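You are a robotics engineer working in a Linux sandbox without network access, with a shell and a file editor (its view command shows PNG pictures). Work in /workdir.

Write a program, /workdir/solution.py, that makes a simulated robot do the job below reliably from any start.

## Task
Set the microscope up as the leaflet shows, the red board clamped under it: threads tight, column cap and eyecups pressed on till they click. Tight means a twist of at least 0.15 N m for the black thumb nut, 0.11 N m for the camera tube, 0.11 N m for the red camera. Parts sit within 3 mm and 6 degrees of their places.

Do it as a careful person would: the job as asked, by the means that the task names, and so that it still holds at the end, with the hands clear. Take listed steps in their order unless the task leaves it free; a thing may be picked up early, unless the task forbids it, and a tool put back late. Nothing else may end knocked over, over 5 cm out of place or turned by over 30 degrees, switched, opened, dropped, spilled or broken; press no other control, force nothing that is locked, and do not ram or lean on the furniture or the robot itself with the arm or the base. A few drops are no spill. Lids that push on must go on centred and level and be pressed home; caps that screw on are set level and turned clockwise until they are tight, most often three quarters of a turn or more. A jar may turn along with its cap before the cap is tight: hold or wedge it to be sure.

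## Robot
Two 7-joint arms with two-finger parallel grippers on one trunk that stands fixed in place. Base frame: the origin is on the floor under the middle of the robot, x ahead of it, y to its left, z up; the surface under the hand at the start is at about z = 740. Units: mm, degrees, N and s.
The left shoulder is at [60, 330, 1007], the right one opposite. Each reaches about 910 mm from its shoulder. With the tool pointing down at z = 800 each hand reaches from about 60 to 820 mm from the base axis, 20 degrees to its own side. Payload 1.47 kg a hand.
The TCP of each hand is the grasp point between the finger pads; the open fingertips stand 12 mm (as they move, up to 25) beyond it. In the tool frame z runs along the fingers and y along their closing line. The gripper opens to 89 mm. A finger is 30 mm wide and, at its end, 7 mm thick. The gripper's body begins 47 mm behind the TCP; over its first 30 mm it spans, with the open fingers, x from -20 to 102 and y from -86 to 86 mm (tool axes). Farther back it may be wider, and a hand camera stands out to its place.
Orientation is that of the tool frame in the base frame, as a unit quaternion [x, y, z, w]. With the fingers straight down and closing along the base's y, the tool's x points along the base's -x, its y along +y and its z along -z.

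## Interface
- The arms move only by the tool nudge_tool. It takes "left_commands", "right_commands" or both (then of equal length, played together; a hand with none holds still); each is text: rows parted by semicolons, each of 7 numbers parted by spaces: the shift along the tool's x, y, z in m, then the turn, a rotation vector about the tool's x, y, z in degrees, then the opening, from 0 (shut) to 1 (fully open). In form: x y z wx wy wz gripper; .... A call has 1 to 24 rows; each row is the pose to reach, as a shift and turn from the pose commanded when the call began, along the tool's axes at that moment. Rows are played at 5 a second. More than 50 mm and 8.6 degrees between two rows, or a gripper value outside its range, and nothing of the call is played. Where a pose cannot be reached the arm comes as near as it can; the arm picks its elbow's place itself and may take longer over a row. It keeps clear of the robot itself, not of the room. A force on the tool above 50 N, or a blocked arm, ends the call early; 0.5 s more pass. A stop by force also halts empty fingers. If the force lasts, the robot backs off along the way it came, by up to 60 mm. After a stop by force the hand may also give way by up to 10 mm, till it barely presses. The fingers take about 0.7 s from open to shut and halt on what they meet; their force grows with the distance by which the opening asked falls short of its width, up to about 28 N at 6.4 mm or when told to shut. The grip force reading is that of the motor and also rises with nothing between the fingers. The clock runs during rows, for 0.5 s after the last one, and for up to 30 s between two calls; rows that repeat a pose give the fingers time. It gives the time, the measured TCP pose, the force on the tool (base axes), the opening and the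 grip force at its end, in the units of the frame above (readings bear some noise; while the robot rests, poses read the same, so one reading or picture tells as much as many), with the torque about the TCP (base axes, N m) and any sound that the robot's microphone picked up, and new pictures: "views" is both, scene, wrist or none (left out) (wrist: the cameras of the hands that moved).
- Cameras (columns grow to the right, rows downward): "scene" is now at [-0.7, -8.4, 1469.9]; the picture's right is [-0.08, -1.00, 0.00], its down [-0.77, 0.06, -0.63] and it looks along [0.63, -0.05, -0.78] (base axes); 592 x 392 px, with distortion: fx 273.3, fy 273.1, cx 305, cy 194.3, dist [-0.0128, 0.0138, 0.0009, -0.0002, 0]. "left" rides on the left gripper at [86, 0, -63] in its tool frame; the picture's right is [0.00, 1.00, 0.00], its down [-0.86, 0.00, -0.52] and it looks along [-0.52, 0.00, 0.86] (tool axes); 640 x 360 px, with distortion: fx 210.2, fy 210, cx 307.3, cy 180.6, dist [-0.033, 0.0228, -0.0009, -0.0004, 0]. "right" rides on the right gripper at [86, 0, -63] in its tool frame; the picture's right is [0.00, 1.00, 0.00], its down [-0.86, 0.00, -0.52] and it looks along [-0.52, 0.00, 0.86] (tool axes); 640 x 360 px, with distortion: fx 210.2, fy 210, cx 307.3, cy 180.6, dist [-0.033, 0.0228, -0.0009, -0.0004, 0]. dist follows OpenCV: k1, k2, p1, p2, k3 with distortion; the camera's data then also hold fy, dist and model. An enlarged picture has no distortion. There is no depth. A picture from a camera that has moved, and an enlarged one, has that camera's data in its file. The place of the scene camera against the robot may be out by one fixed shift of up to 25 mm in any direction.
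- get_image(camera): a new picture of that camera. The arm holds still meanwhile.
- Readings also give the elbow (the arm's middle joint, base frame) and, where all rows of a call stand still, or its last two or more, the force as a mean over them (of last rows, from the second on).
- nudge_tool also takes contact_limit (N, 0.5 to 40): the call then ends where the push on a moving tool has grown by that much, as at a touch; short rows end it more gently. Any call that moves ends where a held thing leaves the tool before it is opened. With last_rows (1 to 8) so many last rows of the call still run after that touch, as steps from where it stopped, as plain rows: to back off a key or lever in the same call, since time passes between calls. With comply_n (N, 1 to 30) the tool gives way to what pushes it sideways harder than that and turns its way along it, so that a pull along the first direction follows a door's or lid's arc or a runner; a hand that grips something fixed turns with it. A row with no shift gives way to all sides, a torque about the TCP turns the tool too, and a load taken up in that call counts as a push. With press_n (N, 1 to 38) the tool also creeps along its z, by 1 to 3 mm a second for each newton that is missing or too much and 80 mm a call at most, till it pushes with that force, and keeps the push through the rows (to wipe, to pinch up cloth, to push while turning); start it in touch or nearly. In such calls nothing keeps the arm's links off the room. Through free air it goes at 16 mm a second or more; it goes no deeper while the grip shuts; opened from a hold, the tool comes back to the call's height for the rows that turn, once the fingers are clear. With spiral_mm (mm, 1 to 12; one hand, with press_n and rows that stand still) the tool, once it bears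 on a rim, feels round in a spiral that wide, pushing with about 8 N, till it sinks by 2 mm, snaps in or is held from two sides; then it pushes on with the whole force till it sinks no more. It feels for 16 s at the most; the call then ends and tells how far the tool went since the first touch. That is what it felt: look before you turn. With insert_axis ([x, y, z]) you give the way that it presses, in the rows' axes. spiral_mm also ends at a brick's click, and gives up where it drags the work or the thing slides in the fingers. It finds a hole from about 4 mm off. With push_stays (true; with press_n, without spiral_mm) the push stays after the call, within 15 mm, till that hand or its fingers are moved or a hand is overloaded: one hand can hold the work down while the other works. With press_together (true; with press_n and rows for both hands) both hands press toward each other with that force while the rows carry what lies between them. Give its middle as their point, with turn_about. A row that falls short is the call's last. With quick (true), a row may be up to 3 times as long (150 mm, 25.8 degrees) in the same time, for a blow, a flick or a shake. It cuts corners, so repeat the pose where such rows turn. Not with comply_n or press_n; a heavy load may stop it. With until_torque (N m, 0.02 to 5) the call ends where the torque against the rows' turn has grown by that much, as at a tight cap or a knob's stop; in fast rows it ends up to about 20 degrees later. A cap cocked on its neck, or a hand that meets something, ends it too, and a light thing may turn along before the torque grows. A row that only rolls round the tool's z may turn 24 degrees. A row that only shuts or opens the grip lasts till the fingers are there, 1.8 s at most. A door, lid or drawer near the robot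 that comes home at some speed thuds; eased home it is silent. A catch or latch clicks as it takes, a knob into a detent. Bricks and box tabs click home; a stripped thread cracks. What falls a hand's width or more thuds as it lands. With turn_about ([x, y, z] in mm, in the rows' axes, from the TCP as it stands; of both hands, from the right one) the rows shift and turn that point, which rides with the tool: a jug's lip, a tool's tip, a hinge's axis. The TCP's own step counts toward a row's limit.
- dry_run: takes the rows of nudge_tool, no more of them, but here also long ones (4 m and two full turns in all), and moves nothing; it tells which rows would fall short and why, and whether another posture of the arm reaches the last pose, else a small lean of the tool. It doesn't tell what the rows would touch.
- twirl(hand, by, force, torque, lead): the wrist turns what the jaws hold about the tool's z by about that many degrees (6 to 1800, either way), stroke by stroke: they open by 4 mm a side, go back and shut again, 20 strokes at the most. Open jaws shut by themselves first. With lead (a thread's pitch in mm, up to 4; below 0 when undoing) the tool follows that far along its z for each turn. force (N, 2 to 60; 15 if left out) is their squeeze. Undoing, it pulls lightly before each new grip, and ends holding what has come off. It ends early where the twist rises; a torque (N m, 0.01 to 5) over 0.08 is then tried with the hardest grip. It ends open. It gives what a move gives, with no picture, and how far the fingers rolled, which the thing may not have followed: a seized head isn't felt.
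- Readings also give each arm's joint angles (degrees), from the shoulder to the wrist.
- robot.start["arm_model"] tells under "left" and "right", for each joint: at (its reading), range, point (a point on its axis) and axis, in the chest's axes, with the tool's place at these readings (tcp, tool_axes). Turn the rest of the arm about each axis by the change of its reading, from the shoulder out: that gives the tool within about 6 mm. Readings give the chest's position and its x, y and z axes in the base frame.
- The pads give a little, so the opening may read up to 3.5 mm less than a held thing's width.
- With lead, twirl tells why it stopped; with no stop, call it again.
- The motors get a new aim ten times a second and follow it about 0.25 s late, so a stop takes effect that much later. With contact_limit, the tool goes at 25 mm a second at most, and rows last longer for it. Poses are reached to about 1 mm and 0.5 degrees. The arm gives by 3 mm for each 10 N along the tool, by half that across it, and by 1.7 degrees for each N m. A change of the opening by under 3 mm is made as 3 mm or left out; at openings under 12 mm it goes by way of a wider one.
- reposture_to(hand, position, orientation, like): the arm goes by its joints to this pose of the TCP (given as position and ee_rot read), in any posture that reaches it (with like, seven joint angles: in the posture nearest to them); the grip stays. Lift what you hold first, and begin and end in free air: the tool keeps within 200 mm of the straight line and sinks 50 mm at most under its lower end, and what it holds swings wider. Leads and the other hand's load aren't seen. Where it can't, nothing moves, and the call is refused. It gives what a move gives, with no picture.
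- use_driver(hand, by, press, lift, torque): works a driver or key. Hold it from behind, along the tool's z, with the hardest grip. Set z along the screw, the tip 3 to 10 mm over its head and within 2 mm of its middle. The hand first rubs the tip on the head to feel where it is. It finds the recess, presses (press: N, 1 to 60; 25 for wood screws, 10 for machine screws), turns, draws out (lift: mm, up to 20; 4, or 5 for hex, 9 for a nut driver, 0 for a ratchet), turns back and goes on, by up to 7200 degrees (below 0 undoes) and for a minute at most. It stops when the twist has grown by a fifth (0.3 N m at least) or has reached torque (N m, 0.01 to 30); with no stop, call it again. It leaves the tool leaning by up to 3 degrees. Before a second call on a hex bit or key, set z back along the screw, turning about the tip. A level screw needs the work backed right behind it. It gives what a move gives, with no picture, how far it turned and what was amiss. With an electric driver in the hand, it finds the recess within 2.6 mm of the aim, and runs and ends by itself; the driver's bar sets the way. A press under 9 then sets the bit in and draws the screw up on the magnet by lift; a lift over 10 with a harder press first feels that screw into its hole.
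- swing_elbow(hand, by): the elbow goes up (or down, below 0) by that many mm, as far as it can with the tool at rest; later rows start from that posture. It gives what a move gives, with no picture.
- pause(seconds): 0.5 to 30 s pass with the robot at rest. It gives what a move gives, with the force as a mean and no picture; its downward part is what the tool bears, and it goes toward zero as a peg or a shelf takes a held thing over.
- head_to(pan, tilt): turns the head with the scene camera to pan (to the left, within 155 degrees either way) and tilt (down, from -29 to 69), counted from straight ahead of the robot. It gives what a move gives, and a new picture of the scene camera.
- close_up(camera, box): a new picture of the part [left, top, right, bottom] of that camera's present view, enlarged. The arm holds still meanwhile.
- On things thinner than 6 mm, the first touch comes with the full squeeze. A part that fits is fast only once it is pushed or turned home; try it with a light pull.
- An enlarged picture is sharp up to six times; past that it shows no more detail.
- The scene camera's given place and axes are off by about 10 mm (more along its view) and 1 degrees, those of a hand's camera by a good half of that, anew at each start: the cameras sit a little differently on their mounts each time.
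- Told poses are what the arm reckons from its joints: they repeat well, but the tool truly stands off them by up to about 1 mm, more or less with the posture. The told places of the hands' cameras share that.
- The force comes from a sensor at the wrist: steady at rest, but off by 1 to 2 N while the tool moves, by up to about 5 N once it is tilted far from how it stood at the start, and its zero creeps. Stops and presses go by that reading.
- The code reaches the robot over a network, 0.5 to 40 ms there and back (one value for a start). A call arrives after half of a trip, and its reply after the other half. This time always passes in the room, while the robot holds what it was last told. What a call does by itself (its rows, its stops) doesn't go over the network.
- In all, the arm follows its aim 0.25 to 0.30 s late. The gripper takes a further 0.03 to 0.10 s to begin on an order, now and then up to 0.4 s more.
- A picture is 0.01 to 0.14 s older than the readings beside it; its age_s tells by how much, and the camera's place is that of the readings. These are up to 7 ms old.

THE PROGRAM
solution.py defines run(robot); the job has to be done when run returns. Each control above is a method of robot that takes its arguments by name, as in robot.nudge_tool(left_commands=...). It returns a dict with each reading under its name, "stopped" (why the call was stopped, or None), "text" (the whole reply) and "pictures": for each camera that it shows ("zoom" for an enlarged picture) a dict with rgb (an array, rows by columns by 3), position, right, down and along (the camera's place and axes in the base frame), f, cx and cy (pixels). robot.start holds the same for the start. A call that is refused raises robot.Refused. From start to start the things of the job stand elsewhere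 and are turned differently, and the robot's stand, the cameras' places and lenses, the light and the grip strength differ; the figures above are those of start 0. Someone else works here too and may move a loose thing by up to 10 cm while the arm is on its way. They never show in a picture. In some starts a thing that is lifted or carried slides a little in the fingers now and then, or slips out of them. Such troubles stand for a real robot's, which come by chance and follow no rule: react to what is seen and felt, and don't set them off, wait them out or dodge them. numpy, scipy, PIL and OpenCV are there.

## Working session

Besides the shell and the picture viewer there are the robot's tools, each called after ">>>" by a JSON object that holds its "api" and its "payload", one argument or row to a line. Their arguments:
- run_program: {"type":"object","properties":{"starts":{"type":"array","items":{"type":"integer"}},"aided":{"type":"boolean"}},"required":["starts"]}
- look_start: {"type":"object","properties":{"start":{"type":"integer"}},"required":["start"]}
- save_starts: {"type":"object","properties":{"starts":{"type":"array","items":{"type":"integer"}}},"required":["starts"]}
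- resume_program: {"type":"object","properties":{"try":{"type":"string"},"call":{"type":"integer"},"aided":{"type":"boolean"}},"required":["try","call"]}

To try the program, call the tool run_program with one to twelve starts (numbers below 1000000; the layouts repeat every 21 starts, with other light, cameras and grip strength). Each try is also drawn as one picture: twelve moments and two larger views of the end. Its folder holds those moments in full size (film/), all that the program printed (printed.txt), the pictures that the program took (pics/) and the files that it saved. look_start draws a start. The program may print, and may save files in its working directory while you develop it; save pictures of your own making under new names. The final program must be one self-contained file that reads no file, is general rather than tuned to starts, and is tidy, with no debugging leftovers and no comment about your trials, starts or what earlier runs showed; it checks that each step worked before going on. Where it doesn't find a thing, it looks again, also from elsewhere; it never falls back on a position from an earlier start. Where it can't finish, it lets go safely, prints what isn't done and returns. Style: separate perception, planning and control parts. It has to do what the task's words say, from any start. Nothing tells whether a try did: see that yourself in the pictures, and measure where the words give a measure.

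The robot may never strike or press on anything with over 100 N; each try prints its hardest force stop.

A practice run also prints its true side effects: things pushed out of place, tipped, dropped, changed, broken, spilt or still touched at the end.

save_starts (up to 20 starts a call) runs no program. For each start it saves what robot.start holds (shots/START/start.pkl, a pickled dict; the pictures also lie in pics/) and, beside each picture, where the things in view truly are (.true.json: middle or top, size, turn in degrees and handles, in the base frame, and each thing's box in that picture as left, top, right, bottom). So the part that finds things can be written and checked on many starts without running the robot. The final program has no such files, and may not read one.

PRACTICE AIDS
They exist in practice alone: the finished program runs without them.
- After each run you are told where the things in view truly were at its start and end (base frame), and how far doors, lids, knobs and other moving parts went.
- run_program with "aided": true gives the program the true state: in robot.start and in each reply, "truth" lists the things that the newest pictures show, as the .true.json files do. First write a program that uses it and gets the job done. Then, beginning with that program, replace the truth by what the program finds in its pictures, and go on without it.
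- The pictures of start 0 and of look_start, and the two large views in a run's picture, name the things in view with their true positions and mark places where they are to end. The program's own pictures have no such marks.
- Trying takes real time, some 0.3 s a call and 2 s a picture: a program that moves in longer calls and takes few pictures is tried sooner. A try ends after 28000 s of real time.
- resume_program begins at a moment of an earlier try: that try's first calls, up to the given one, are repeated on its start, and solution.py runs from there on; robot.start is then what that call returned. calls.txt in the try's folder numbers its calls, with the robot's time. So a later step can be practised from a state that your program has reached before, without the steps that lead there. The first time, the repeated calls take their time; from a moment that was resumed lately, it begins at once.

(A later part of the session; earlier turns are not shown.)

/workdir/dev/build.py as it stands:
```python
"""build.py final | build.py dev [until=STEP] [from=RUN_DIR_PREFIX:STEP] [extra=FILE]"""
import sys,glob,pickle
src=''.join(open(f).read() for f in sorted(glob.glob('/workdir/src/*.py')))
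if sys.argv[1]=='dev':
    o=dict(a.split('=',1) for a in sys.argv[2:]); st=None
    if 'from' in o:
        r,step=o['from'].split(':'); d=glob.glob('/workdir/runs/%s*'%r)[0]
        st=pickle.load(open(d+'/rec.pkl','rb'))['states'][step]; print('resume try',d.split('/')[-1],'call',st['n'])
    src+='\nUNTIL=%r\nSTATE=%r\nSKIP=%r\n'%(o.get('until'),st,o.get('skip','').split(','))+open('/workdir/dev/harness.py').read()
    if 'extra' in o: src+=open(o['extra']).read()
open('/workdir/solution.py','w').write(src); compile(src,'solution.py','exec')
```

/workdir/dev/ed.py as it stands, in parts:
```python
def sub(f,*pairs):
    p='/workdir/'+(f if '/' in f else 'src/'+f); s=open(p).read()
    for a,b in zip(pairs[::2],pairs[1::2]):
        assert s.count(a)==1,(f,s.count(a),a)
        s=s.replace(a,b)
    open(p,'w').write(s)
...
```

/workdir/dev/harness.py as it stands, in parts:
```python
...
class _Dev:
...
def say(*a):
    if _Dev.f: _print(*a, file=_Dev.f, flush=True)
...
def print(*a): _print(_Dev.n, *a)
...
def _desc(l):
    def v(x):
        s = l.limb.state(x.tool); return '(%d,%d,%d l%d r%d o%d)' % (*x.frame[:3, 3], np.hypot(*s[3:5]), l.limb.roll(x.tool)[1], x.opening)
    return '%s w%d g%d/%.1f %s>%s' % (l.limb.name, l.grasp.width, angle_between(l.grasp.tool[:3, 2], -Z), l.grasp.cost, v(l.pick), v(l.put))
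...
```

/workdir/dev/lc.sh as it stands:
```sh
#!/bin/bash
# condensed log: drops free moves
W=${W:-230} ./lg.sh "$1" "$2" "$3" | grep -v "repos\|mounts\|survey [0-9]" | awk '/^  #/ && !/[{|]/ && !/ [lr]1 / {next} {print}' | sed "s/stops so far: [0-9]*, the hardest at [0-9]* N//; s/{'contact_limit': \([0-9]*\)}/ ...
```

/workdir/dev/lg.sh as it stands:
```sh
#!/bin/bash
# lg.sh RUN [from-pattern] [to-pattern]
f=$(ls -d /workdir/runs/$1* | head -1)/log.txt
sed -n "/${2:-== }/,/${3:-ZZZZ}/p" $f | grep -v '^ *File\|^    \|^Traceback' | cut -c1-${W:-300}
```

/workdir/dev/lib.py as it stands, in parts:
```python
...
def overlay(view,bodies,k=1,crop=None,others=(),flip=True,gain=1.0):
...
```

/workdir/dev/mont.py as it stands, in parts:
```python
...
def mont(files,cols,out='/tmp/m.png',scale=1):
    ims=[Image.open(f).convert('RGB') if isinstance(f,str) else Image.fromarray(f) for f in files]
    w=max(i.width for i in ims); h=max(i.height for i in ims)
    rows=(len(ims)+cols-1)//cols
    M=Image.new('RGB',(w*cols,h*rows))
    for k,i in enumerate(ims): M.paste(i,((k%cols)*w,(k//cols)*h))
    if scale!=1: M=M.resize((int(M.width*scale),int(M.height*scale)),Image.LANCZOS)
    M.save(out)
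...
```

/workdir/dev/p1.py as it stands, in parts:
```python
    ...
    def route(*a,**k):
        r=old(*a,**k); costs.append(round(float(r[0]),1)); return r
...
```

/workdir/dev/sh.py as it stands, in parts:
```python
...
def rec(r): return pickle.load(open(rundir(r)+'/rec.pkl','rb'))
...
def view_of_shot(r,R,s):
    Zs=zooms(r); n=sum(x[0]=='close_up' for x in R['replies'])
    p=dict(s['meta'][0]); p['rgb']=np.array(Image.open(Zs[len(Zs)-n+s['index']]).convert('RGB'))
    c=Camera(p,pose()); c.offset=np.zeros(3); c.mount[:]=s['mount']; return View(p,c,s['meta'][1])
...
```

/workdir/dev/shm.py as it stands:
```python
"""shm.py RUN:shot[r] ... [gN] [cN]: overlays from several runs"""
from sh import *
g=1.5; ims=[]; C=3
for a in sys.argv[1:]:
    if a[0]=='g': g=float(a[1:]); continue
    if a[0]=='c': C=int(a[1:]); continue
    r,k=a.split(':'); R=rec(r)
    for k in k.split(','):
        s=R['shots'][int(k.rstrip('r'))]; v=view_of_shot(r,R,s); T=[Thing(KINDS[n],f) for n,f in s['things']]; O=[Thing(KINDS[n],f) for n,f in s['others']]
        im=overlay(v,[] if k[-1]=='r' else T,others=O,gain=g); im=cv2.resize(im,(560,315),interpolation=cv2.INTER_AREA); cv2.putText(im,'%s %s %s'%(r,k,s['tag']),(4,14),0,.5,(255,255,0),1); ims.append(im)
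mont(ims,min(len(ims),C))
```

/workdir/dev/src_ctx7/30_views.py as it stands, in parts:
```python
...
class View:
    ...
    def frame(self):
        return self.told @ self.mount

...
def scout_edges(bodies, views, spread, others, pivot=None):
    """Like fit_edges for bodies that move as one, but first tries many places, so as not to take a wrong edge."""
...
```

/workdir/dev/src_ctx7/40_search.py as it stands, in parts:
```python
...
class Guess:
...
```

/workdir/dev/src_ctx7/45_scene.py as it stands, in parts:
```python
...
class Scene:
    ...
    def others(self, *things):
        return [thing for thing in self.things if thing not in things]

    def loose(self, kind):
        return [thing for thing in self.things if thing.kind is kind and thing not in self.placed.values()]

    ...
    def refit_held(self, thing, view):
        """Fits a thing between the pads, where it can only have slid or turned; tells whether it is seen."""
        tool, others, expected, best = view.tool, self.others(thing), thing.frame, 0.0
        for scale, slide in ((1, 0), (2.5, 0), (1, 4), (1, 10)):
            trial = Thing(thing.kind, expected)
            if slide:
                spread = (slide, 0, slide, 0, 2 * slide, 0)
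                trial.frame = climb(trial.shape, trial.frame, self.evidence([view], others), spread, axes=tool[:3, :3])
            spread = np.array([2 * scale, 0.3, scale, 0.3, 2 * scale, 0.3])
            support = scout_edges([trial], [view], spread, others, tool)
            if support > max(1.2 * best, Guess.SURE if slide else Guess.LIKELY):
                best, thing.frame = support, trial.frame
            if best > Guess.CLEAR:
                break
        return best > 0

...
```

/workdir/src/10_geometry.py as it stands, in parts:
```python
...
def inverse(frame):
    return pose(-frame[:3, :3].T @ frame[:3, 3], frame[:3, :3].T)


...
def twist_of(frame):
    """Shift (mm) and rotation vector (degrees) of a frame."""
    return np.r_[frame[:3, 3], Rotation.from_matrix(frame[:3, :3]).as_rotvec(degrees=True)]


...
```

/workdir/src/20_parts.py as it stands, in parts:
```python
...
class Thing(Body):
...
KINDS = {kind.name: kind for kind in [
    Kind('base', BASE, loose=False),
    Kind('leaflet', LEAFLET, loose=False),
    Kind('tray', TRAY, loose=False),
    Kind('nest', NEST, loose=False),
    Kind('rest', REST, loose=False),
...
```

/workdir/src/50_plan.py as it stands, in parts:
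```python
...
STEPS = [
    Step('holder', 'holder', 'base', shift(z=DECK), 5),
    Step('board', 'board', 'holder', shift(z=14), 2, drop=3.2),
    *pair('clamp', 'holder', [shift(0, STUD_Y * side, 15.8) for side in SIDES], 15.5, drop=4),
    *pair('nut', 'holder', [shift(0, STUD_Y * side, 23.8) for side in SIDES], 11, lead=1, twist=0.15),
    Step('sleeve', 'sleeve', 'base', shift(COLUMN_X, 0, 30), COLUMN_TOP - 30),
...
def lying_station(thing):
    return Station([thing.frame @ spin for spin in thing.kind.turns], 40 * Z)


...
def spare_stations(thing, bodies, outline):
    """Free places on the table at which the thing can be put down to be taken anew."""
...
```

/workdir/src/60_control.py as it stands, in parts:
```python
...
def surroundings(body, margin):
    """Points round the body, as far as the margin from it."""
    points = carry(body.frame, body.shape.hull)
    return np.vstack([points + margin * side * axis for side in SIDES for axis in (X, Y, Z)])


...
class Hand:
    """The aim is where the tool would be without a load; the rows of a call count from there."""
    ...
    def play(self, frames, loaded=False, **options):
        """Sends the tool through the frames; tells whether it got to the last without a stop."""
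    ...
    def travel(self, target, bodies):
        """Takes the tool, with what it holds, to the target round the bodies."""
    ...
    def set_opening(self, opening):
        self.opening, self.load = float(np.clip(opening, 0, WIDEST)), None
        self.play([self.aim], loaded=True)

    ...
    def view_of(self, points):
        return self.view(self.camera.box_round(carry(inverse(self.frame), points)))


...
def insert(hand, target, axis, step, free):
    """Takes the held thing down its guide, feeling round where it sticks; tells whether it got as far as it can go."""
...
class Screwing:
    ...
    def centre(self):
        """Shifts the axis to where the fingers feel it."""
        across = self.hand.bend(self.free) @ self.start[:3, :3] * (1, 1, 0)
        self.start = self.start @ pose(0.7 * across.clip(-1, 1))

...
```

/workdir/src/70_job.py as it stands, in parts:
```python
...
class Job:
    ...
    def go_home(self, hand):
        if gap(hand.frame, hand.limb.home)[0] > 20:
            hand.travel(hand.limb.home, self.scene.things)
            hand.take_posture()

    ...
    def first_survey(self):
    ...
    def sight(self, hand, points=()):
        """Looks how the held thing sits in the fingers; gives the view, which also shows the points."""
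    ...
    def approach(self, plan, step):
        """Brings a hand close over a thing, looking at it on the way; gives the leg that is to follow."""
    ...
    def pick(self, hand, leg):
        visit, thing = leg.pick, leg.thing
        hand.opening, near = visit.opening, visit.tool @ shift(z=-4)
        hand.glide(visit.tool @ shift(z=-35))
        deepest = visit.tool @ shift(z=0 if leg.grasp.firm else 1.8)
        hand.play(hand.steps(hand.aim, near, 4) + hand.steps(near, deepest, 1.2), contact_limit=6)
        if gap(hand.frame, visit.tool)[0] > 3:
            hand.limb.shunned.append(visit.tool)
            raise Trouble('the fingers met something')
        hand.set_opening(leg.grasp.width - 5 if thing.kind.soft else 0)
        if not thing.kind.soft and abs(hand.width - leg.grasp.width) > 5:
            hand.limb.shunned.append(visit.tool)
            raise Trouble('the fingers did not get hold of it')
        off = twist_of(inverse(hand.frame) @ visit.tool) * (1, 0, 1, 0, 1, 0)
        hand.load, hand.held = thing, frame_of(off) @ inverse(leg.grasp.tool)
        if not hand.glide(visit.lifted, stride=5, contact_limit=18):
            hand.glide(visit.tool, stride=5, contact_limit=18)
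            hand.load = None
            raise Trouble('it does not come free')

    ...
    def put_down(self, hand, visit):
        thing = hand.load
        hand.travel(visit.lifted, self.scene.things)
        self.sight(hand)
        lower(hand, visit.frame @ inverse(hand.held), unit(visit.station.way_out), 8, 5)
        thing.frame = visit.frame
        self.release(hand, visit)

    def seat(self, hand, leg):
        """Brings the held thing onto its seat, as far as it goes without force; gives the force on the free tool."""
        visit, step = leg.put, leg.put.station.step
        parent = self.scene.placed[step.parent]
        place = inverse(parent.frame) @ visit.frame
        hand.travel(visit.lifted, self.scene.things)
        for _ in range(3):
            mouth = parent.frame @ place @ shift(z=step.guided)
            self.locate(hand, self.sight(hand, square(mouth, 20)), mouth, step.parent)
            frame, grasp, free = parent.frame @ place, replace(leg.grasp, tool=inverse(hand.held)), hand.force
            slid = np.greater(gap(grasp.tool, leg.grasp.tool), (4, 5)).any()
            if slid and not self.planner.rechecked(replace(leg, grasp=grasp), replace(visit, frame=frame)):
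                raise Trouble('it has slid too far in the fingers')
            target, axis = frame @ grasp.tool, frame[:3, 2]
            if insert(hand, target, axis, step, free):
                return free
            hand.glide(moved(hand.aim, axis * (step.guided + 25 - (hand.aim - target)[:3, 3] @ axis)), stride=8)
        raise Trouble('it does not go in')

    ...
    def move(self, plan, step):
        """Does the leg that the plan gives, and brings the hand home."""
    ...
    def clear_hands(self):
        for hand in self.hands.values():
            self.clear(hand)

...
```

```bash
cd /workdir/dev; grep -h "plan.*eyecup" ../runs/018_start*/log.txt | cut -c1-150 | awk '!s[$4 $5 $6]++' | head -20; W=170 ./lc.sh 018_start5 "== left eyecup" "== tube" | grep -v "stand\|placed\|refit\|plan" | head -50
```

```text
 plan 5.3s eyecup right w35 g0/0.0 (455,-113,740 l0 r112 o49)>(535,-63,1049 l29 r199 o42)
 plan 17.9s eyecup left w35 g7/0.8 (536,-61,1049 l27 r105 o49)>(535,-64,1049 l21 r48 o42)
 plan 22.0s eyecup right w35 g0/0.5 (540,-6,1048 l30 r150 o49)>(539,-8,1048 l30 r195 o42)
 plan 12.9s eyecup left w35 g0/0.5 (538,-2,1043 l31 r158 o49)>(540,-9,1049 l30 r133 o42)
 plan 6.9s eyecup left w35 g7/0.9 (549,8,1045 l29 r103 o49)>(540,-9,1049 l22 r40 o42)
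 plan 2.4s eyecup left w35 g49/2.8 (450,-73,756 l34 r85 o49)>(541,-10,1049 l33 r56 o42)
 plan 3.8s eyecup right w35 g7/0.6 (768,-276,740 l8 r5 o49)>(539,-119,1048 l21 r210 o42)
 plan 3.3s eyecup right w35 g14/0.8 (770,-273,740 l15 r138 o49)>(539,-120,1048 l14 r27 o42)
 plan 13.4s eyecup right w35 g7/0.8 (542,-105,1048 l25 r174 o49)>(540,-107,1047 l21 r212 o42)
 plan 6.5s eyecup left w14 g89/5.0 (510,-50,755 l10 r26 o28)>(465,-142,755 l10 r46 o28)
 plan 2.8s eyecup left w35 g0/0.0 (438,-20,740 l0 r56 o49)>(539,90,1048 l30 r80 o42)
== left eyecup  call 758  real 1621s
  #764 t1298 l11 p(438.1 -20.1 767.9) F(-1.1 -0.4 0.1) T(0.06 -0.13 0.04) w48.8 g0 c6 
  #765 t1299 l1 p(438.2 -20.1 768.3) F(-1.2 -0.3 1.0) T(0.10 -0.15 0.03) w30.4 g1  
  #766 t1301 l8 p(438.1 -20.0 807.8) F(-0.8 -0.6 -0.1) T(0.08 -0.09 0.04) w29.9 g1 c18 
 held True (-0.8 0.0 0.7 -0.0 0.5 0.0) q(0.39 0.40 0.27 0.00) s162
  #771 t1311 l13 p(523.2 88.6 1074.0) F(-1.3 -0.5 0.7) T(0.11 -0.09 0.08) w35.6 g12 c5 row12 TOUCH
 lower left 0.7
 insert True (-0.5 -0.6 0.6)
  #772 t1312 l5 p(524.5 88.5 1074.0) F(-4.9 2.2 6.9) T(0.13 -0.08 0.08) w35.6 g13 {'press_n': 8} 
  #774 t1315 l1 p(523.9 89.9 1072.1) F(-0.8 -1.0 0.2) T(0.15 -0.05 0.09) w42.3 g0  
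  #776 t1318 l1 p(504.4 89.4 1108.4) F(-0.8 -1.0 0.1) T(0.14 -0.06 0.08) w25.5 g0  
  #778 t1322 l13 p(519.5 88.7 1083.8) F(-1.5 -0.3 0.9) T(0.10 -0.07 0.07) w25.5 g0 c5 row13 TOUCH
 lower left 0.9
  #779 t1324 l10 p(521.3 87.7 1082.8) F(-7.9 1.1 10.1) T(0.21 0.01 0.11) w25.3 g0 {'press_n': 14} heard: snap
 check felt (0.5 0.5 0.0 0.2 0.2 0.0) seen (-0.1 0.7 -0.0 -0.1 0.1 -0.0) at (535.9 90.0 1055.1)
== right eyecup  call 786  real 1703s
  #791 t1341 r1 p(676.3 -422.0 802.5) F(-0.2 -1.1 0.4) T(0.18 -0.05 -0.01) w48.8 g0  
  #792 t1343 r11 p(676.7 -422.5 767.0) F(0.1 -0.9 0.4) T(0.16 0.00 0.00) w48.8 g0 c6 
  #793 t1344 r1 p(676.8 -422.6 767.3) F(-0.1 -0.9 0.8) T(0.16 -0.01 0.00) w30.4 g0  
  #794 t1347 r9 p(676.4 -422.2 807.8) F(0.1 -1.1 0.1) T(0.18 0.01 0.00) w30.4 g1 c18 
  #796 t1354 r1 p(509.4 26.9 1099.3) F(0.7 -1.0 0.3) T(0.14 0.13 0.05) w30.4 g1  
 held True (-0.3 0.0 0.6 -0.0 0.4 -0.0) q(0.40 0.40 0.34 0.38) s169
  #800 t1360 r13 p(525.0 28.2 1073.1) F(0.3 -0.6 1.0) T(0.15 0.09 0.05) w35.6 g13 c5 row12 TOUCH
 lower left 0.2
 insert True (0.1 0.5 0.2)
  #801 t1361 r5 p(525.4 28.9 1073.0) F(-4.6 -2.5 7.0) T(0.17 0.10 0.06) w35.6 g13 {'press_n': 8} 
  #803 t1363 r1 p(525.7 27.3 1071.8) F(0.5 -0.9 0.3) T(0.15 0.09 0.05) w41.6 g0  
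  #805 t1366 r1 p(503.7 28.2 1107.8) F(0.5 -1.0 0.3) T(0.16 0.09 0.06) w24.8 g0  
  #807 t1370 r13 p(518.6 29.1 1083.7) F(-0.1 -1.3 0.9) T(0.18 0.09 0.07) w24.8 g0 c5 row13 TOUCH
 lower left 1.3
  #808 t1373 r10 p(519.7 30.4 1083.4) F(-8.8 -4.2 11.1) T(0.05 0.14 -0.01) w25.3 g2 {'press_n': 14} 
  #809 t1375 r10 p(520.8 31.1 1083.0) F(-16.4 -6.9 20.0) T(-0.17 0.20 -0.14) w25.5 g3 {'press_n': 26} heard: snap
 check felt (-0.9 -0.1 -0.0 -0.0 0.2 -0.0) seen (-0.6 0.3 -0.6 0.7 0.6 0.0) at (535.7 28.2 1054.9)
== tube  call 817  real 1806s
```

```bash
cd /workdir/dev; export OMP_NUM_THREADS=1 OPENBLAS_NUM_THREADS=1; cat > x_cup.py <<'E'

_so = Hand.set_opening
def _so2(s, o): return _so(s, _Dev.cup if abs(o - 30) < .01 else o)
Hand.set_opening = _so2
def _run(robot):
    job = Job(robot); job.first_survey(); sc, P = job.scene, job.planner
    for k, opening in enumerate((28, 26, 24, 21, 26, 28)):
        cups = sorted(sc.loose(KINDS['eyecup']), key=lambda t: t.centre[0])
        if not cups: break
        cup = cups[k % len(cups)]; _Dev.cup = opening; say('== cup', opening)
        try:
            leg = job.approach(lambda step: P.route(cup, [lying_station(cup)], sc.others(cup))[1], STEPS[0]); job.leg = leg; hand = job.hands[leg.limb.name]
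            say(_desc(leg))
            hand.set_opening(30); say('EMPTY'); t = Thing(cup.kind, hand.frame @ inverse(leg.grasp.tool)); v = hand.view_of(surroundings(t, 6)); sc.refit_held(t, v); hand.set_opening(leg.pick.opening)
            job.pick(hand, leg); job.sight(hand)
            hand.travel(hand.limb.home, sc.things); hand.play([hand.aim] * 3); job.sight(hand)
            job.put_down(hand, leg.pick); job.go_home(hand)
        except Trouble as e:
            for h in job.hands.values(): h.load = None
            job.clear_hands()
    for k in range(3):
        say('== board', k)
        try:
            board = sc.loose(KINDS['board'])[0]
            def plan(step): return P.route(board, [min((s for s in spare_stations(board, sc.things, sc.outline)), key=lambda s: s.cost)], sc.others(board))[1]
            job.move(plan, STEPS[1]); say(_desc(job.leg))
        except Trouble as e: job.clear_hands()
E
python3 build.py dev extra=x_cup.py; (nohup python3 p1.py 1 2 4 6 7 8 9 10 11 12 13 14 15 16 17 18 19 > /tmp/p1.log 2>&1 &)
```

```text
(no output)
```

>>> {"api": "run_program", "payload": {
  "starts": [0,1,5]
}}

```text
start 0: the program ran to its end; ended at 330 s after 182 calls; force stops 0; side effects: none; picture: runs/019_start0/film.png
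truly, at the start (base frame, mm): blue board holder middle [656.0, -306.0, 757.0], turned -91.0 degrees; red logic board middle [552.0, -295.0, 755.0], turned -90.0 degrees; toe clamp middle [552.0, -375.0, 757.0], turned -90.0 degrees; toe clamp middle [552.0, -442.0, 757.0], turned -90.0 degrees; height sleeve middle [465.0, 262.0, 795.0], turned 3.0 degrees; focus arm middle [771.0, 369.0, 774.0], turned 81.0 degrees; zoom body middle [820.0, 143.0, 794.0], turned -128.0 degrees; binocular head middle [458.0, 147.0, 785.0], turned 8.0 degrees; eyepiece middle [463.0, 372.0, 764.0], turned 115.0 degrees; eyepiece middle [453.0, -24.0, 764.0], turned 3.0 degrees; spot lamp middle [700.0, -414.0, 787.0], turned -12.0 degrees; spot lamp middle [781.0, -247.0, 787.0], turned -15.0 degrees; black thumb nut middle [814.0, -65.0, 746.0], turned -76.0 degrees; black thumb nut middle [498.0, -590.0, 746.0], turned 148.0 degrees; column cap middle [426.0, -233.0, 748.0], turned -29.0 degrees; rubber eyecup middle [578.0, -616.0, 747.0], turned 32.0 degrees
truly, at the end (base frame, mm): blue board holder middle [656.0, -306.0, 757.0], turned -91.0 degrees; red logic board middle [552.0, -295.0, 755.0], turned -90.0 degrees; toe clamp middle [552.0, -375.0, 757.0], turned -90.0 degrees; toe clamp middle [552.0, -442.0, 757.0], turned -90.0 degrees; height sleeve middle [465.0, 262.0, 795.0], turned 3.0 degrees; focus arm middle [771.0, 369.0, 774.0], turned 81.0 degrees; zoom body middle [820.0, 143.0, 794.0], turned -128.0 degrees; binocular head middle [458.0, 147.0, 785.0], turned 8.0 degrees; eyepiece middle [463.0, 372.0, 764.0], turned 115.0 degrees; eyepiece middle [453.0, -24.0, 764.0], turned 3.0 degrees; spot lamp middle [700.0, -414.0, 787.0], turned -12.0 degrees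; spot lamp middle [781.0, -247.0, 787.0], turned -15.0 degrees; black thumb nut middle [814.0, -65.0, 746.0], turned -76.0 degrees; black thumb nut middle [498.0, -590.0, 746.0], turned 148.0 degrees; column cap middle [426.0, -233.0, 748.0], turned -29.0 degrees; rubber eyecup middle [580.0, -616.0, 747.0], turned 33.0 degrees
182 calls 182 placed 0 real 395s

start 1: the program ran to its end; ended at 371 s after 192 calls; force stops 0; side effects: none; picture: runs/019_start1/film.png
truly, at the start (base frame, mm): blue board holder middle [643.0, -396.0, 757.0], turned 98.0 degrees; red logic board middle [542.0, -252.0, 755.0], turned -91.0 degrees; toe clamp middle [541.0, -332.0, 757.0], turned -91.0 degrees; toe clamp middle [540.0, -399.0, 757.0], turned -91.0 degrees; height sleeve middle [895.0, 180.0, 795.0], turned 159.0 degrees; focus arm middle [706.0, 392.0, 777.0], turned 71.0 degrees; zoom body middle [694.0, 234.0, 794.0], turned 2.0 degrees; binocular head middle [472.0, 65.0, 785.0], turned 0.0 degrees; eyepiece middle [479.0, 453.0, 764.0], turned 7.0 degrees; eyepiece middle [649.0, 147.0, 764.0], turned -34.0 degrees; spot lamp middle [683.0, -535.0, 787.0], turned 14.0 degrees; spot lamp middle [725.0, -294.0, 787.0], turned -32.0 degrees; black thumb nut middle [453.0, -28.0, 746.0], turned -55.0 degrees; black thumb nut middle [631.0, -208.0, 746.0], turned 43.0 degrees; column cap middle [501.0, -113.0, 748.0], turned -153.0 degrees; rubber eyecup middle [467.0, -255.0, 753.0], turned 91.0 degrees
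truly, at the end (base frame, mm): blue board holder middle [643.0, -396.0, 757.0], turned 98.0 degrees; red logic board middle [542.0, -252.0, 755.0], turned -91.0 degrees; toe clamp middle [541.0, -332.0, 757.0], turned -91.0 degrees; toe clamp middle [540.0, -399.0, 757.0], turned -91.0 degrees; height sleeve middle [895.0, 180.0, 795.0], turned 159.0 degrees; focus arm middle [706.0, 392.0, 777.0], turned 71.0 degrees; zoom body middle [694.0, 234.0, 794.0], turned 2.0 degrees; binocular head middle [472.0, 65.0, 785.0], turned 0.0 degrees; eyepiece middle [479.0, 453.0, 764.0], turned 7.0 degrees; eyepiece middle [649.0, 147.0, 764.0], turned -34.0 degrees; spot lamp middle [683.0, -535.0, 787.0], turned 14.0 degrees; spot lamp middle [725.0, -294.0, 787.0], turned -32.0 degrees; black thumb nut middle [453.0, -28.0, 746.0], turned -55.0 degrees; black thumb nut middle [631.0, -208.0, 746.0], turned 43.0 degrees; column cap middle [501.0, -113.0, 748.0], turned -153.0 degrees; rubber eyecup middle [468.0, -250.0, 753.0], turned 90.0 degrees
192 calls 192 placed 0 real 435s

start 5: the program ran to its end; ended at 383 s after 196 calls; force stops 0; side effects: none; picture: runs/019_start5/film.png
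truly, at the start (base frame, mm): blue board holder middle [725.0, -346.0, 757.0], turned 0.0 degrees; red logic board middle [552.0, -145.0, 755.0], turned -90.0 degrees; toe clamp middle [552.0, -225.0, 757.0], turned -90.0 degrees; toe clamp middle [552.0, -292.0, 757.0], turned -90.0 degrees; height sleeve middle [892.0, 304.0, 795.0], turned -135.0 degrees; focus arm middle [825.0, 484.0, 776.0], turned -122.0 degrees; zoom body middle [708.0, 327.0, 794.0], turned 105.0 degrees; binocular head middle [538.0, 270.0, 791.0], turned -18.0 degrees; eyepiece middle [411.0, 343.0, 764.0], turned 30.0 degrees; eyepiece middle [448.0, 455.0, 764.0], turned -108.0 degrees; spot lamp middle [664.0, -179.0, 787.0], turned 174.0 degrees; spot lamp middle [726.0, -268.0, 787.0], turned 81.0 degrees; black thumb nut middle [442.0, -358.0, 750.0], turned 27.0 degrees; black thumb nut middle [844.0, -24.0, 746.0], turned -34.0 degrees; column cap middle [416.0, -309.0, 748.0], turned 176.0 degrees; rubber eyecup middle [438.0, -19.0, 747.0], turned 168.0 degrees
truly, at the end (base frame, mm): blue board holder middle [725.0, -346.0, 757.0], turned 0.0 degrees; red logic board middle [468.0, 100.0, 742.0], turned 91.0 degrees; toe clamp middle [552.0, -225.0, 757.0], turned -90.0 degrees; toe clamp middle [552.0, -292.0, 757.0], turned -90.0 degrees; height sleeve middle [892.0, 304.0, 795.0], turned -135.0 degrees; focus arm middle [825.0, 484.0, 776.0], turned -122.0 degrees; zoom body middle [708.0, 327.0, 794.0], turned 105.0 degrees; binocular head middle [538.0, 270.0, 791.0], turned -18.0 degrees; eyepiece middle [411.0, 343.0, 764.0], turned 30.0 degrees; eyepiece middle [448.0, 455.0, 764.0], turned -108.0 degrees; spot lamp middle [664.0, -179.0, 787.0], turned 174.0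 degrees; spot lamp middle [726.0, -268.0, 787.0], turned 81.0 degrees; black thumb nut middle [442.0, -358.0, 750.0], turned 27.0 degrees; black thumb nut middle [844.0, -24.0, 746.0], turned -34.0 degrees; column cap middle [416.0, -309.0, 748.0], turned 176.0 degrees; rubber eyecup middle [440.0, -22.0, 747.0], turned 171.0 degrees
196 calls 196 placed 0 real 448s
```

```bash
cd /workdir/dev; for s in 0 1 5; do echo START $s; sed -n '/== cup/,$p' ../runs/019_start$s/log.txt | grep -v "repos\|refit\|lower" | awk '/^  #/ { if ($0 ~ / [lr]1 |[lr]3 /) {w=$0; sub(/.* w/,"w",w); printf "[%s] ", substr(w,1,10)}; next} {print}' | sed 's/ shot / s/; s/  */ /g' | tr '\n' ' ' | sed 's/== /\n== /g' | cut -c1-560; echo; done
```

```text
START 0

== cup 28 right w35 g0/0.0 (455,-112,739 l0 r188 o49)>(454,-114,740 l0 r188 o49) [w27.9 g0 ] EMPTY  held True (-7.5 -0.1 -2.0 0.0 -1.1 0.0) q(0.12 0.21 0.00 0.00) s14 [w48.7 g0 ] [w28.3 g1 ] held True (-1.0 0.0 0.7 -0.0 0.2 -0.0) q(0.37 0.39 0.27 0.29) s15 [w28.3 g1 ] held True (-0.3 -0.1 0.3 0.0 -0.1 0.0) q(0.34 0.34 0.17 0.21) s16  held True (-0.3 0.1 0.3 -0.0 -0.2 -0.0) q(0.37 0.38 0.25 0.34) s17 [w28.3 g1 ] [w49.1 g0 ] 
== cup 26 right w35 g0/0.0 (578,-618,740 l0 r30 o49)>(578,-618,740 l0 r30 o49) [w26.0 g0 ] EMPTY  held False (0.0 -0.0 0.0 0.0 0.0 0.0) q(0.01 0.04 0.00 0.00) s20 [w49.1 g0 ] [w25.6 g2 ] held True (-1.0 -0.1 -0.1 0.0 -0.1 -0.0) q(0.28 0.28 0.25 0.22) s21 [w25.6 g2 ] held True (0.0 -0.1 -0.0 0.0 0.0 0.0) q(0.32 0.32 0.17 0.18) s22  held True (-0.2 -0.0 0.1 -0.0 -0.1 0.0) q(0.29 0.29 0.25 0.21) s23 [w25.6 g2 ] [w49.1 g0 ] 
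== cup 24 right w35 g0/0.0 (456,-111,739 l0 r188 o49)>(455,-112,739 l0 r188 o49) [w24.4 g0 ] EMPTY  held False (0.0 0.0 -0.0 -0.0 0.0 0.0) q(0.15 0.16 0.27 0.00) s26 [w49.1 g0 ] [w49.1 g0 ] [w24.4 g2 ] held True (-0.6 0.0 0.6 -0.0 0.5 -0.0) q(0.29 0.30 0.24 0.15) s27 [w24.4 g2 ] held True (-0.4 0.0 0.4 -0.0 -0.1 -0.0) q(0.31 0.32 0.16 0.15) s28  held True (-0.2 0.0 0.3 -0.0 -0.2 -0.0) q(0.32 0.32 0.14 0.23) s29 [w24.4 g2 ] [w48.7 g0 ] 
== cup 21 right w35 g0/0.0 (577,-615,740 l0 r180 o49)>(578,-618,740 l0 r180 o49) [w20.8 g0 ] EMPTY  held False (-0.0 -0.0 0.0 -0.0 0.0 0.0) q(0.05 0.05 0.17 0.00) s32 [w48.7 g0 ] [w22.5 g3 ] held True (-0.6 0.0 0.2 -0.0 0.4 -0.0) q(0.32 0.33 0.30 0.29) s33 [w22.5 g3 ] held True (-0.1 -0.0 0.1 0.0 0.0 0.0) q(0.28 0.28 0.21 0.20) s34  held True (-0.2 -0.0 0.2 0.0 -0.1 0.0) q(0.32 0.33 0.32 0.25) s35 [w22.5 g3 ] [w49.1 g0 ] 
== cup 26 right w35 g0/0.0 (457,-109,739 l0 r189 o49)>(456,-111,739 l0 r188 o49) [w26.0 g0 ] EMPTY  held False (-0.0 -0.0 0.0 0.0 -0.0 0.0) q(0.12 0.14 0.24 0.00) s38 [w49.1 g0 ] [w26.9 g1 ] held True (-0.8 0.0 0.8 -0.0 0.5 0.0) q(0.32 0.34 0.19 0.25) s39 [w26.9 g1 ] held True (-0.3 0.0 0.3 -0.0 -0.2 -0.0) q(0.35 0.36 0.17 0.13) s40  held True (-0.4 0.0 0.4 -0.0 -0.2 -0.0) q(0.34 0.35 0.17 0.19) s41 [w26.9 g1 ] [w49.6 g0 ] 
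== cup 28 right w35 g0/0.0 (578,-615,740 l0 r180 o49)>(577,-615,740 l0 r180 o49) [w27.5 g0 ] EMPTY  held False (0.0 0.0 0.0 0.0 0.0 0.0) q(0.05 0.06 0.04 0.00) s44 [w49.6 g0 ] [w27.9 g1 ] held True (-0.7 0.0 0.3 -0.0 0.1 0.0) q(0.42 0.42 0.37 0.46) s45 [w27.9 g1 ] held True (0.0 -0.1 -0.0 0.0 0.1 0.0) q(0.37 0.37 0.18 0.20) s46  held True (-0.3 -0.0 0.3 0.0 -0.2 0.0) q(0.42 0.43 0.47 0.46) s47 [w27.9 g1 ] [w48.7 g0 ] 
== board 0  !! TROUBLE it is not found, or no hand can take it 
== board 1  !! TROUBLE it is not found, or no hand can take it 
== board 2  !! TROUBLE it is not found, or no hand can take it 

START 1

== cup 28 right w35 g0/0.5 (466,-254,745 l0 r85 o49)>(466,-256,746 l0 r85 o49) [w28.0 g0 ] EMPTY  held False (-0.0 -0.0 0.0 -0.0 0.0 -0.0) q(0.03 0.03 0.00 0.00) s36 [w48.8 g0 ] [w28.4 g1 ] held True (-1.9 -0.0 0.5 0.0 0.4 -0.0) q(0.35 0.37 0.32 0.34) s37 [w28.4 g1 ] held True (-0.4 -0.0 0.4 0.0 -0.0 0.0) q(0.40 0.41 0.46 0.00) s38  held True (-0.2 -0.0 0.3 -0.0 0.0 0.0) q(0.38 0.39 0.33 0.18) s39 [w28.4 g1 ] [w49.2 g0 ] 
== cup 26 [w49.2 g0 ] right w35 g27/1.6 (820,-484,739 l28 r194 o49)>(816,-485,740 l28 r194 o49) [w26.4 g0 ] EMPTY  held False (0.0 -0.0 0.0 0.0 -0.0 -0.0) q(0.02 0.02 0.02 0.00) s42 [w49.2 g0 ] [w24.8 g1 ] held True (-2.1 0.1 -0.3 -0.0 0.5 -0.0) q(0.33 0.34 0.24 0.26) s43 [w24.8 g2 ] held True (-0.7 0.1 0.3 -0.0 0.7 -0.0) q(0.38 0.38 0.26 0.00) s44  held True (0.0 0.1 -0.2 -0.0 0.5 -0.0) q(0.36 0.36 0.23 0.24) s45 [w24.8 g2 ] [w48.8 g0 ] [w48.8 g0 ] 
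== cup 24 right w35 g0/0.5 (466,-252,746 l0 r86 o49)>(466,-254,745 l0 r85 o49) [w23.6 g0 ] EMPTY  held False (0.0 0.0 0.0 -0.0 -0.0 0.0) q(0.03 0.03 0.00 0.00) s48 [w48.8 g0 ] [w48.8 g0 ] [w24.4 g2 ] held True (-1.6 0.0 0.3 -0.0 0.6 0.0) q(0.32 0.32 0.27 0.22) s49 [w24.4 g2 ] held True (-0.2 0.0 0.4 -0.0 -0.2 -0.0) q(0.38 0.39 0.26 0.00) s50  held True (-0.3 0.0 0.2 -0.0 -0.0 -0.0) q(0.33 0.33 0.28 0.18) s51 [w24.4 g2 ] [w49.2 g0 ] 
== cup 21 [w49.6 g0 ] right w35 g27/1.6 (821,-484,739 l28 r194 o49)>(820,-484,739 l28 r194 o49) [w21.6 g0 ] EMPTY  held False (0.0 -0.0 -0.0 -0.0 -0.0 -0.0) q(0.04 0.07 0.16 0.00) s54 [w49.2 g0 ] [w49.6 g0 ] [w21.6 g0 ] held False (0.0 -0.0 0.0 0.0 -0.0 0.0) q(0.06 0.06 0.16 0.00) s55  !! TROUBLE it is not in the fingers [w30.4 g0 ] [w30.4 g0 ] 
== cup 26 right w35 g0/0.5 (468,-250,745 l0 r86 o49)>(466,-252,746 l0 r86 o49) [w26.4 g0 ] EMPTY  held False (0.0 -0.0 0.0 0.0 0.0 -0.0) q(0.04 0.06 0.00 0.00) s58 [w49.6 g0 ] [w24.4 g2 ] held True (-1.7 0.1 0.3 -0.0 0.6 -0.0) q(0.31 0.33 0.25 0.14) s59 [w24.4 g2 ] held True (-0.4 0.0 0.5 -0.0 -0.2 -0.0) q(0.37 0.39 0.25 0.00) s60  held True (-0.3 0.0 0.4 -0.0 0.1 -0.0) q(0.33 0.34 0.29 0.20) s61 [w24.4 g1 ] [w49.2 g0 ] 
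== cup 28 [w49.2 g0 ] !! TROUBLE it is not where it was [w58.0 g0 ] [w58.0 g0 ] 
== board 0  !! TROUBLE it is not found, or no hand can take it 
== board 1  !! TROUBLE it is not found, or no hand can take it 
== board 2  !! TROUBLE it is not found, or no hand can take it 

START 5

== cup 28 left w35 g0/0.0 (437,-19,739 l0 r236 o49)>(438,-20,740 l0 r236 o49) [w28.1 g0 ] EMPTY  held False (0.0 0.0 0.0 0.0 0.0 0.0) q(0.15 0.17 0.20 0.23) s14 [w48.8 g0 ] [w48.8 g0 ] [w28.3 g1 ] held True (-0.4 0.0 0.8 -0.0 0.3 0.0) q(0.37 0.39 0.32 0.29) s15 [w28.3 g1 ] held True (-0.5 -0.0 0.5 0.0 -0.4 -0.0) q(0.41 0.41 0.25 0.00) s16  held True (-0.2 -0.0 0.3 -0.0 -0.1 0.0) q(0.41 0.40 0.34 0.35) s17 [w28.3 g1 ] [w49.2 g0 ] 
== cup 26 right w35 g0/0.2 (676,-421,739 l0 r123 o49)>(676,-423,740 l0 r123 o49) [w26.0 g0 ] EMPTY  held False (0.0 -0.0 -0.0 0.0 0.0 0.0) q(0.03 0.05 0.00 0.00) s20 [w48.8 g0 ] [w48.8 g0 ] [w26.9 g2 ] held True (-0.5 0.0 0.6 -0.0 0.4 0.0) q(0.32 0.34 0.18 0.11) s21 [w26.9 g1 ] held True (-0.3 -0.0 0.3 0.0 0.0 0.0) q(0.30 0.30 0.19 0.00) s22  held True (-21.1 -0.0 26.5 0.0 -19.5 0.0) q(0.34 0.35 0.44 0.41) s23 [w26.9 g2 ] [w49.7 g0 ] 
== cup 24 left w35 g0/0.0 (439,-19,739 l0 r86 o49)>(437,-19,739 l0 r86 o49) [w24.4 g0 ] EMPTY  held False (-0.0 -0.0 0.0 -0.0 -0.0 -0.0) q(0.05 0.08 0.21 0.00) s26 [w49.2 g0 ] [w49.2 g0 ] [w24.8 g2 ] held True (-0.3 -0.0 0.7 0.0 0.3 -0.0) q(0.35 0.37 0.25 0.23) s27 [w24.8 g2 ] held True (-0.2 0.0 0.2 -0.0 -0.3 -0.0) q(0.33 0.34 0.19 0.00) s28  held True (-0.3 0.0 0.4 -0.0 0.1 -0.0) q(0.36 0.37 0.26 0.33) s29 [w24.8 g3 ] [w48.8 g0 ] 
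== cup 21  !! TROUBLE it is not where it was [w58.4 g0 ] 
== cup 26 right w35 g0/0.0 (439,-20,739 l0 r145 o49)>(439,-19,739 l0 r145 o49) [w26.5 g0 ] EMPTY  held False (0.0 -0.0 -0.0 0.0 0.0 -0.0) q(0.04 0.05 0.04 0.00) s33 [w49.7 g0 ] [w49.7 g0 ] [w25.3 g2 ] held True (-0.4 -0.0 0.4 0.0 0.4 0.0) q(0.28 0.28 0.14 0.26) s34 [w25.3 g2 ] held True (-0.2 0.0 0.2 -0.0 0.1 0.0) q(0.29 0.30 0.36 0.00) s35  held True (-0.2 0.0 0.2 -0.0 -0.1 -0.0) q(0.28 0.28 0.19 0.25) s36 [w25.3 g2 ] [w49.2 g0 ] 
== cup 28 left w35 g0/0.0 (439,-20,739 l0 r146 o49)>(439,-20,739 l0 r146 o49) [w28.1 g0 ] EMPTY  held False (-0.0 0.0 0.0 -0.0 -0.0 -0.0) q(0.03 0.04 0.03 0.00) s39 [w48.8 g0 ] [w28.3 g2 ] held True (-1.2 -0.1 0.8 0.0 0.1 0.0) q(0.42 0.44 0.39 0.41) s40 [w28.3 g1 ] held True (-0.5 -0.0 0.5 0.0 -0.3 0.0) q(0.38 0.39 0.24 0.00) s41  held True (-0.3 0.1 0.3 -0.0 -0.1 -0.0) q(0.44 0.45 0.39 0.37) s42 [w28.3 g1 ] [w49.2 g0 ] 
== board 0 [w75.9 g0 ] [w75.9 g0 ] [w62.1 g28 ] held True (-0.3 0.1 -0.6 0.1 -0.1 -0.1) q(0.84) s45 [w62.1 g27 ] [w75.9 g0 ] right w62 g0/5.4 (552,-145,753 l0 r20 o76)>(465,99,740 l0 r226 o76) 
== board 1 [w75.9 g0 ] [w0.0 g22 ] !! TROUBLE the fingers did not get hold of it [w7.6 g0 ] 
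== board 2 [w75.9 g0 ] [w0.0 g22 ] !! TROUBLE the fingers did not get hold of it [w7.6 g0 ] 
```

```bash
cd /workdir/dev; W=200 ./lg.sh 019_start5 "== board 1" "== board 2" | cut -c1-210; cat /tmp/p1.log; python3 shm.py 019_start5:45r,47r,21r,22 c2
```

```text
== board 1
  #175 t340 nudge r18 p(466.6 100.1 903.1) F(0.1 -0.2 -0.2) T(0.02 0.02 0.00) w88.8 g0  
 refit board True (466.0 100.5 742.0) tilt 0.0 d (1.0 0.5 0.0) a0.1 q(0.94 0.89) shot 46
  #177 t341 nudge r3 p(465.8 101.0 827.2) F(-0.3 0.0 -0.2) T(0.01 -0.03 0.00) w75.9 g0  
 refit board True (465.4 100.0 742.0) tilt 0.0 d (-0.7 -0.5 -0.0) a0.1 q(0.79 0.93) shot 47
  #179 t342 nudge r2 p(465.8 99.9 797.1) F(0.0 0.2 0.2) T(0.00 0.00 0.00) w75.9 g0  
  #180 t345 nudge r13 p(465.4 99.9 760.3) F(-0.1 0.1 0.3) T(-0.01 0.00 0.00) w75.9 g0 {'contact_limit': 6} 
  #181 t347 nudge r1 p(467.3 104.5 769.0) F(0.2 -0.6 3.1) T(-0.04 -0.01 0.00) w0.0 g22  stopped in row 1 (right hand): the held thing left the tool; the commanded pose is now the measured one
 !! TROUBLE the fingers did not get hold of it
  #182 t348 nudge r1 p(467.6 105.2 769.5) F(0.2 0.2 4.0) T(-0.01 0.03 -0.01) w7.6 g0  
  #183 t351 nudge r5 p(467.4 103.4 817.3) F(-0.2 -0.1 -0.1) T(0.02 -0.02 -0.01) w8.1 g0 {'contact_limit': 15} 
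  #184 t356 nudge r20 p(298.1 -479.5 1059.4) F(-0.2 0.2 -0.3) T(-0.02 -0.02 -0.01) w8.1 g0  
  #185 t357 repos r1 p(298.2 -479.2 1059.9) F(-0.1 0.0 0.1) T(-0.01 -0.01 -0.01) w8.1 g0  
== board 2
1 [602. -40.] [6, 6, 5, 5, 6, 6] 260s 
   left clamp: clamp r g0/5.2 (540,-331 l0 r91 o30)>(665,-375 l0 r85 o30) | clamp r g7/0.6 (665,-375 l7 r175 o48)>(601,4 l7 r213 o41) [inf, 16.0, 2.2] 5s
   right clamp: clamp r g0/5.2 (539,-398 l0 r82 o30)>(665,-375 l0 r85 o30) | clamp r g7/0.6 (665,-375 l7 r175 o48)>(601,-83 l7 r205 o41) [inf, 16.2, 2.3] 4s
   sleeve: sleeve l g34/1.7 (895,180 l35 r167 o52)>(465,300 l34 r73 o52) | sleeve r g27/2.2 (465,300 l27 r141 o52)>(698,-39 l27 r209 o45) [22.4, 16.7, 4.2] 17s
   EARLY left lamp lamp r g7/0.3 (713,-288 l8 r38 o38)>(459,-47 l7 r69 o38) [9.1] 8s
   EARLY tube tube r g59/3.4 (817,-318 l30 r-5 o43)>(665,-250 l59 r90 o43) [17.7] 4s
2 [602. -40.] [6, 6, 5, 5, 6, 6] 103s 
   EARLY left lamp lamp r g7/0.3 (656,-428 l7 r278 o38)>(459,-25 l7 r40 o38) [8.9] 9s
   EARLY tube tube r g75/4.3 (840,-156 l21 r214 o43)>(665,-230 l14 r91 o43) [23.7] 4s
   arm: arm l g34/2.0 (816,294 l35 r-13 o66)>(698,-39 l35 r288 o59) [10.2, 16.5] 8s
   tube: tube r g27/2.4 (665,-230 l61 r75 o43)>(616,-39 l28 r-3 o36) [11.5, 16.3] 14s
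   right lamp: MISSING [] 0s
```

View /tmp/m.png

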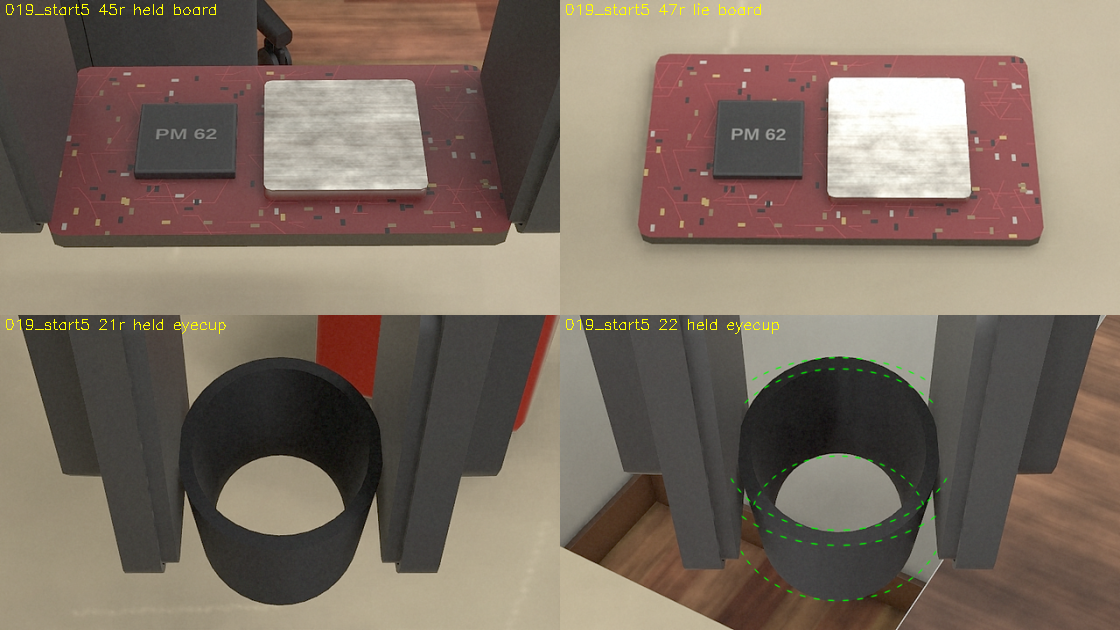

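```bash
cd /workdir/dev; export OMP_NUM_THREADS=1 OPENBLAS_NUM_THREADS=1; cat > /tmp/e3.py <<'E'
from ed import *
sub('45_scene.py',
"""        for scale, slide in ((1, 0), (2.5, 0), (1, 4), (1, 10)):
""","""        for scale, slide in ((1, 0), (2.5, 0), (1, 4), (1, 10))[:2 if thing.kind.soft else 4]:
""",
"if support > max(1.2 * best, Guess.SURE if slide else Guess.LIKELY):","if support > max(1.25 * best, Guess.CLEAR if slide else Guess.LIKELY):")
sub('70_job.py',"leg.grasp.width - 5 if thing.kind.soft else 0","0.76 * leg.grasp.width if thing.kind.soft else 0",
"            if insert(hand, target, axis, step, free):\n","            if insert(hand, target, axis, step, free) and hand.width > grasp.width - 5:\n")
E
PYTHONPATH=. python3 /tmp/e3.py; cat > /tmp/t1.py <<'E'
from sh import *
ims=[]
for r in ('018_start0','018_start1'):
  R=rec(r)
  for i,s in enumerate(R['shots']):
    if s['tag'] in('held camera','lie camera'):
        v=view_of_shot(r,R,s); v.camera.table_colour=s['colour']; sc=Scene(); sc.things=[Thing(KINDS[n],f) for n,f in s['others']]
        t=Thing(KINDS['camera'],s['prior'] if s['tag'][0]=='h' else s['things'][0][1]); f=t.frame.copy()
        q=scout_edges([t],[v],np.array([2,.3,1,.3,2,.3]),sc.things,v.tool)
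        print(r,i,s['tag'],round(q,2),twist_of(inverse(f)@t.frame)); ims.append(cv2.resize(overlay(v,[t],others=sc.things,gain=1.4),(560,315)))
mont(ims[:4],2)
E
PYTHONPATH=. python3 /tmp/t1.py
```

```text
Traceback (most recent call last):
  File "/tmp/t1.py", line 1, in <module>
    from sh import *
  File "/workdir/dev/sh.py", line 2, in <module>
    from lib import *
  File "/workdir/dev/lib.py", line 6, in <module>
    load_src(globals())
    ~~~~~~~~^^^^^^^^^^^
  File "/workdir/dev/lib.py", line 5, in load_src
    if f.split('/')[-1][:2]<=upto: exec(compile(open(f).read(),f,'exec'),ns)
                                   ~~~~^^^^^^^^^^^^^^^^^^^^^^^^^^^^^^^^^^^^^
  File "/workdir/src/10_geometry.py", line 7, in <module>
    import cv2
ModuleNotFoundError: No module named 'cv2'
```

View /tmp/m.png

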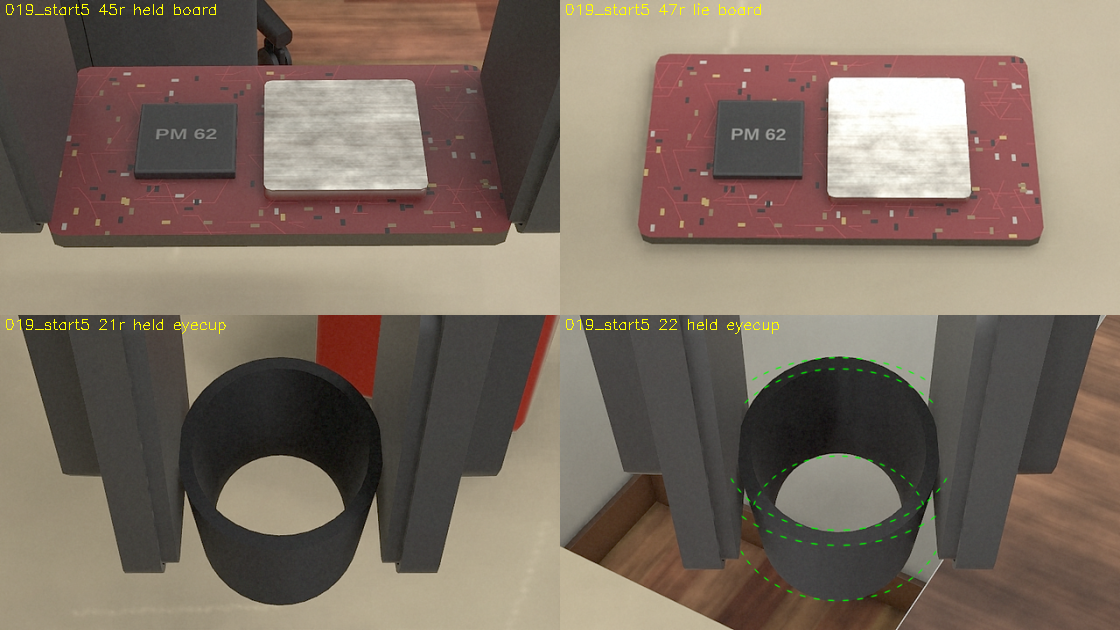

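```bash
cd /workdir/dev; export OMP_NUM_THREADS=1 OPENBLAS_NUM_THREADS=1; python3 - < /tmp/t1.py
```

```text
018_start0 383 lie camera 0.79 [ 0.16  1.65 -2.87  1.54 -0.07 -0.02]
018_start0 384 lie camera 0.64 [ 0.03 -0.25 -0.91 -1.07 -0.01  0.02]
018_start0 385 held camera 0.21 [-0.07 -2.7  -0.25 -1.16  0.01  0.08]
```

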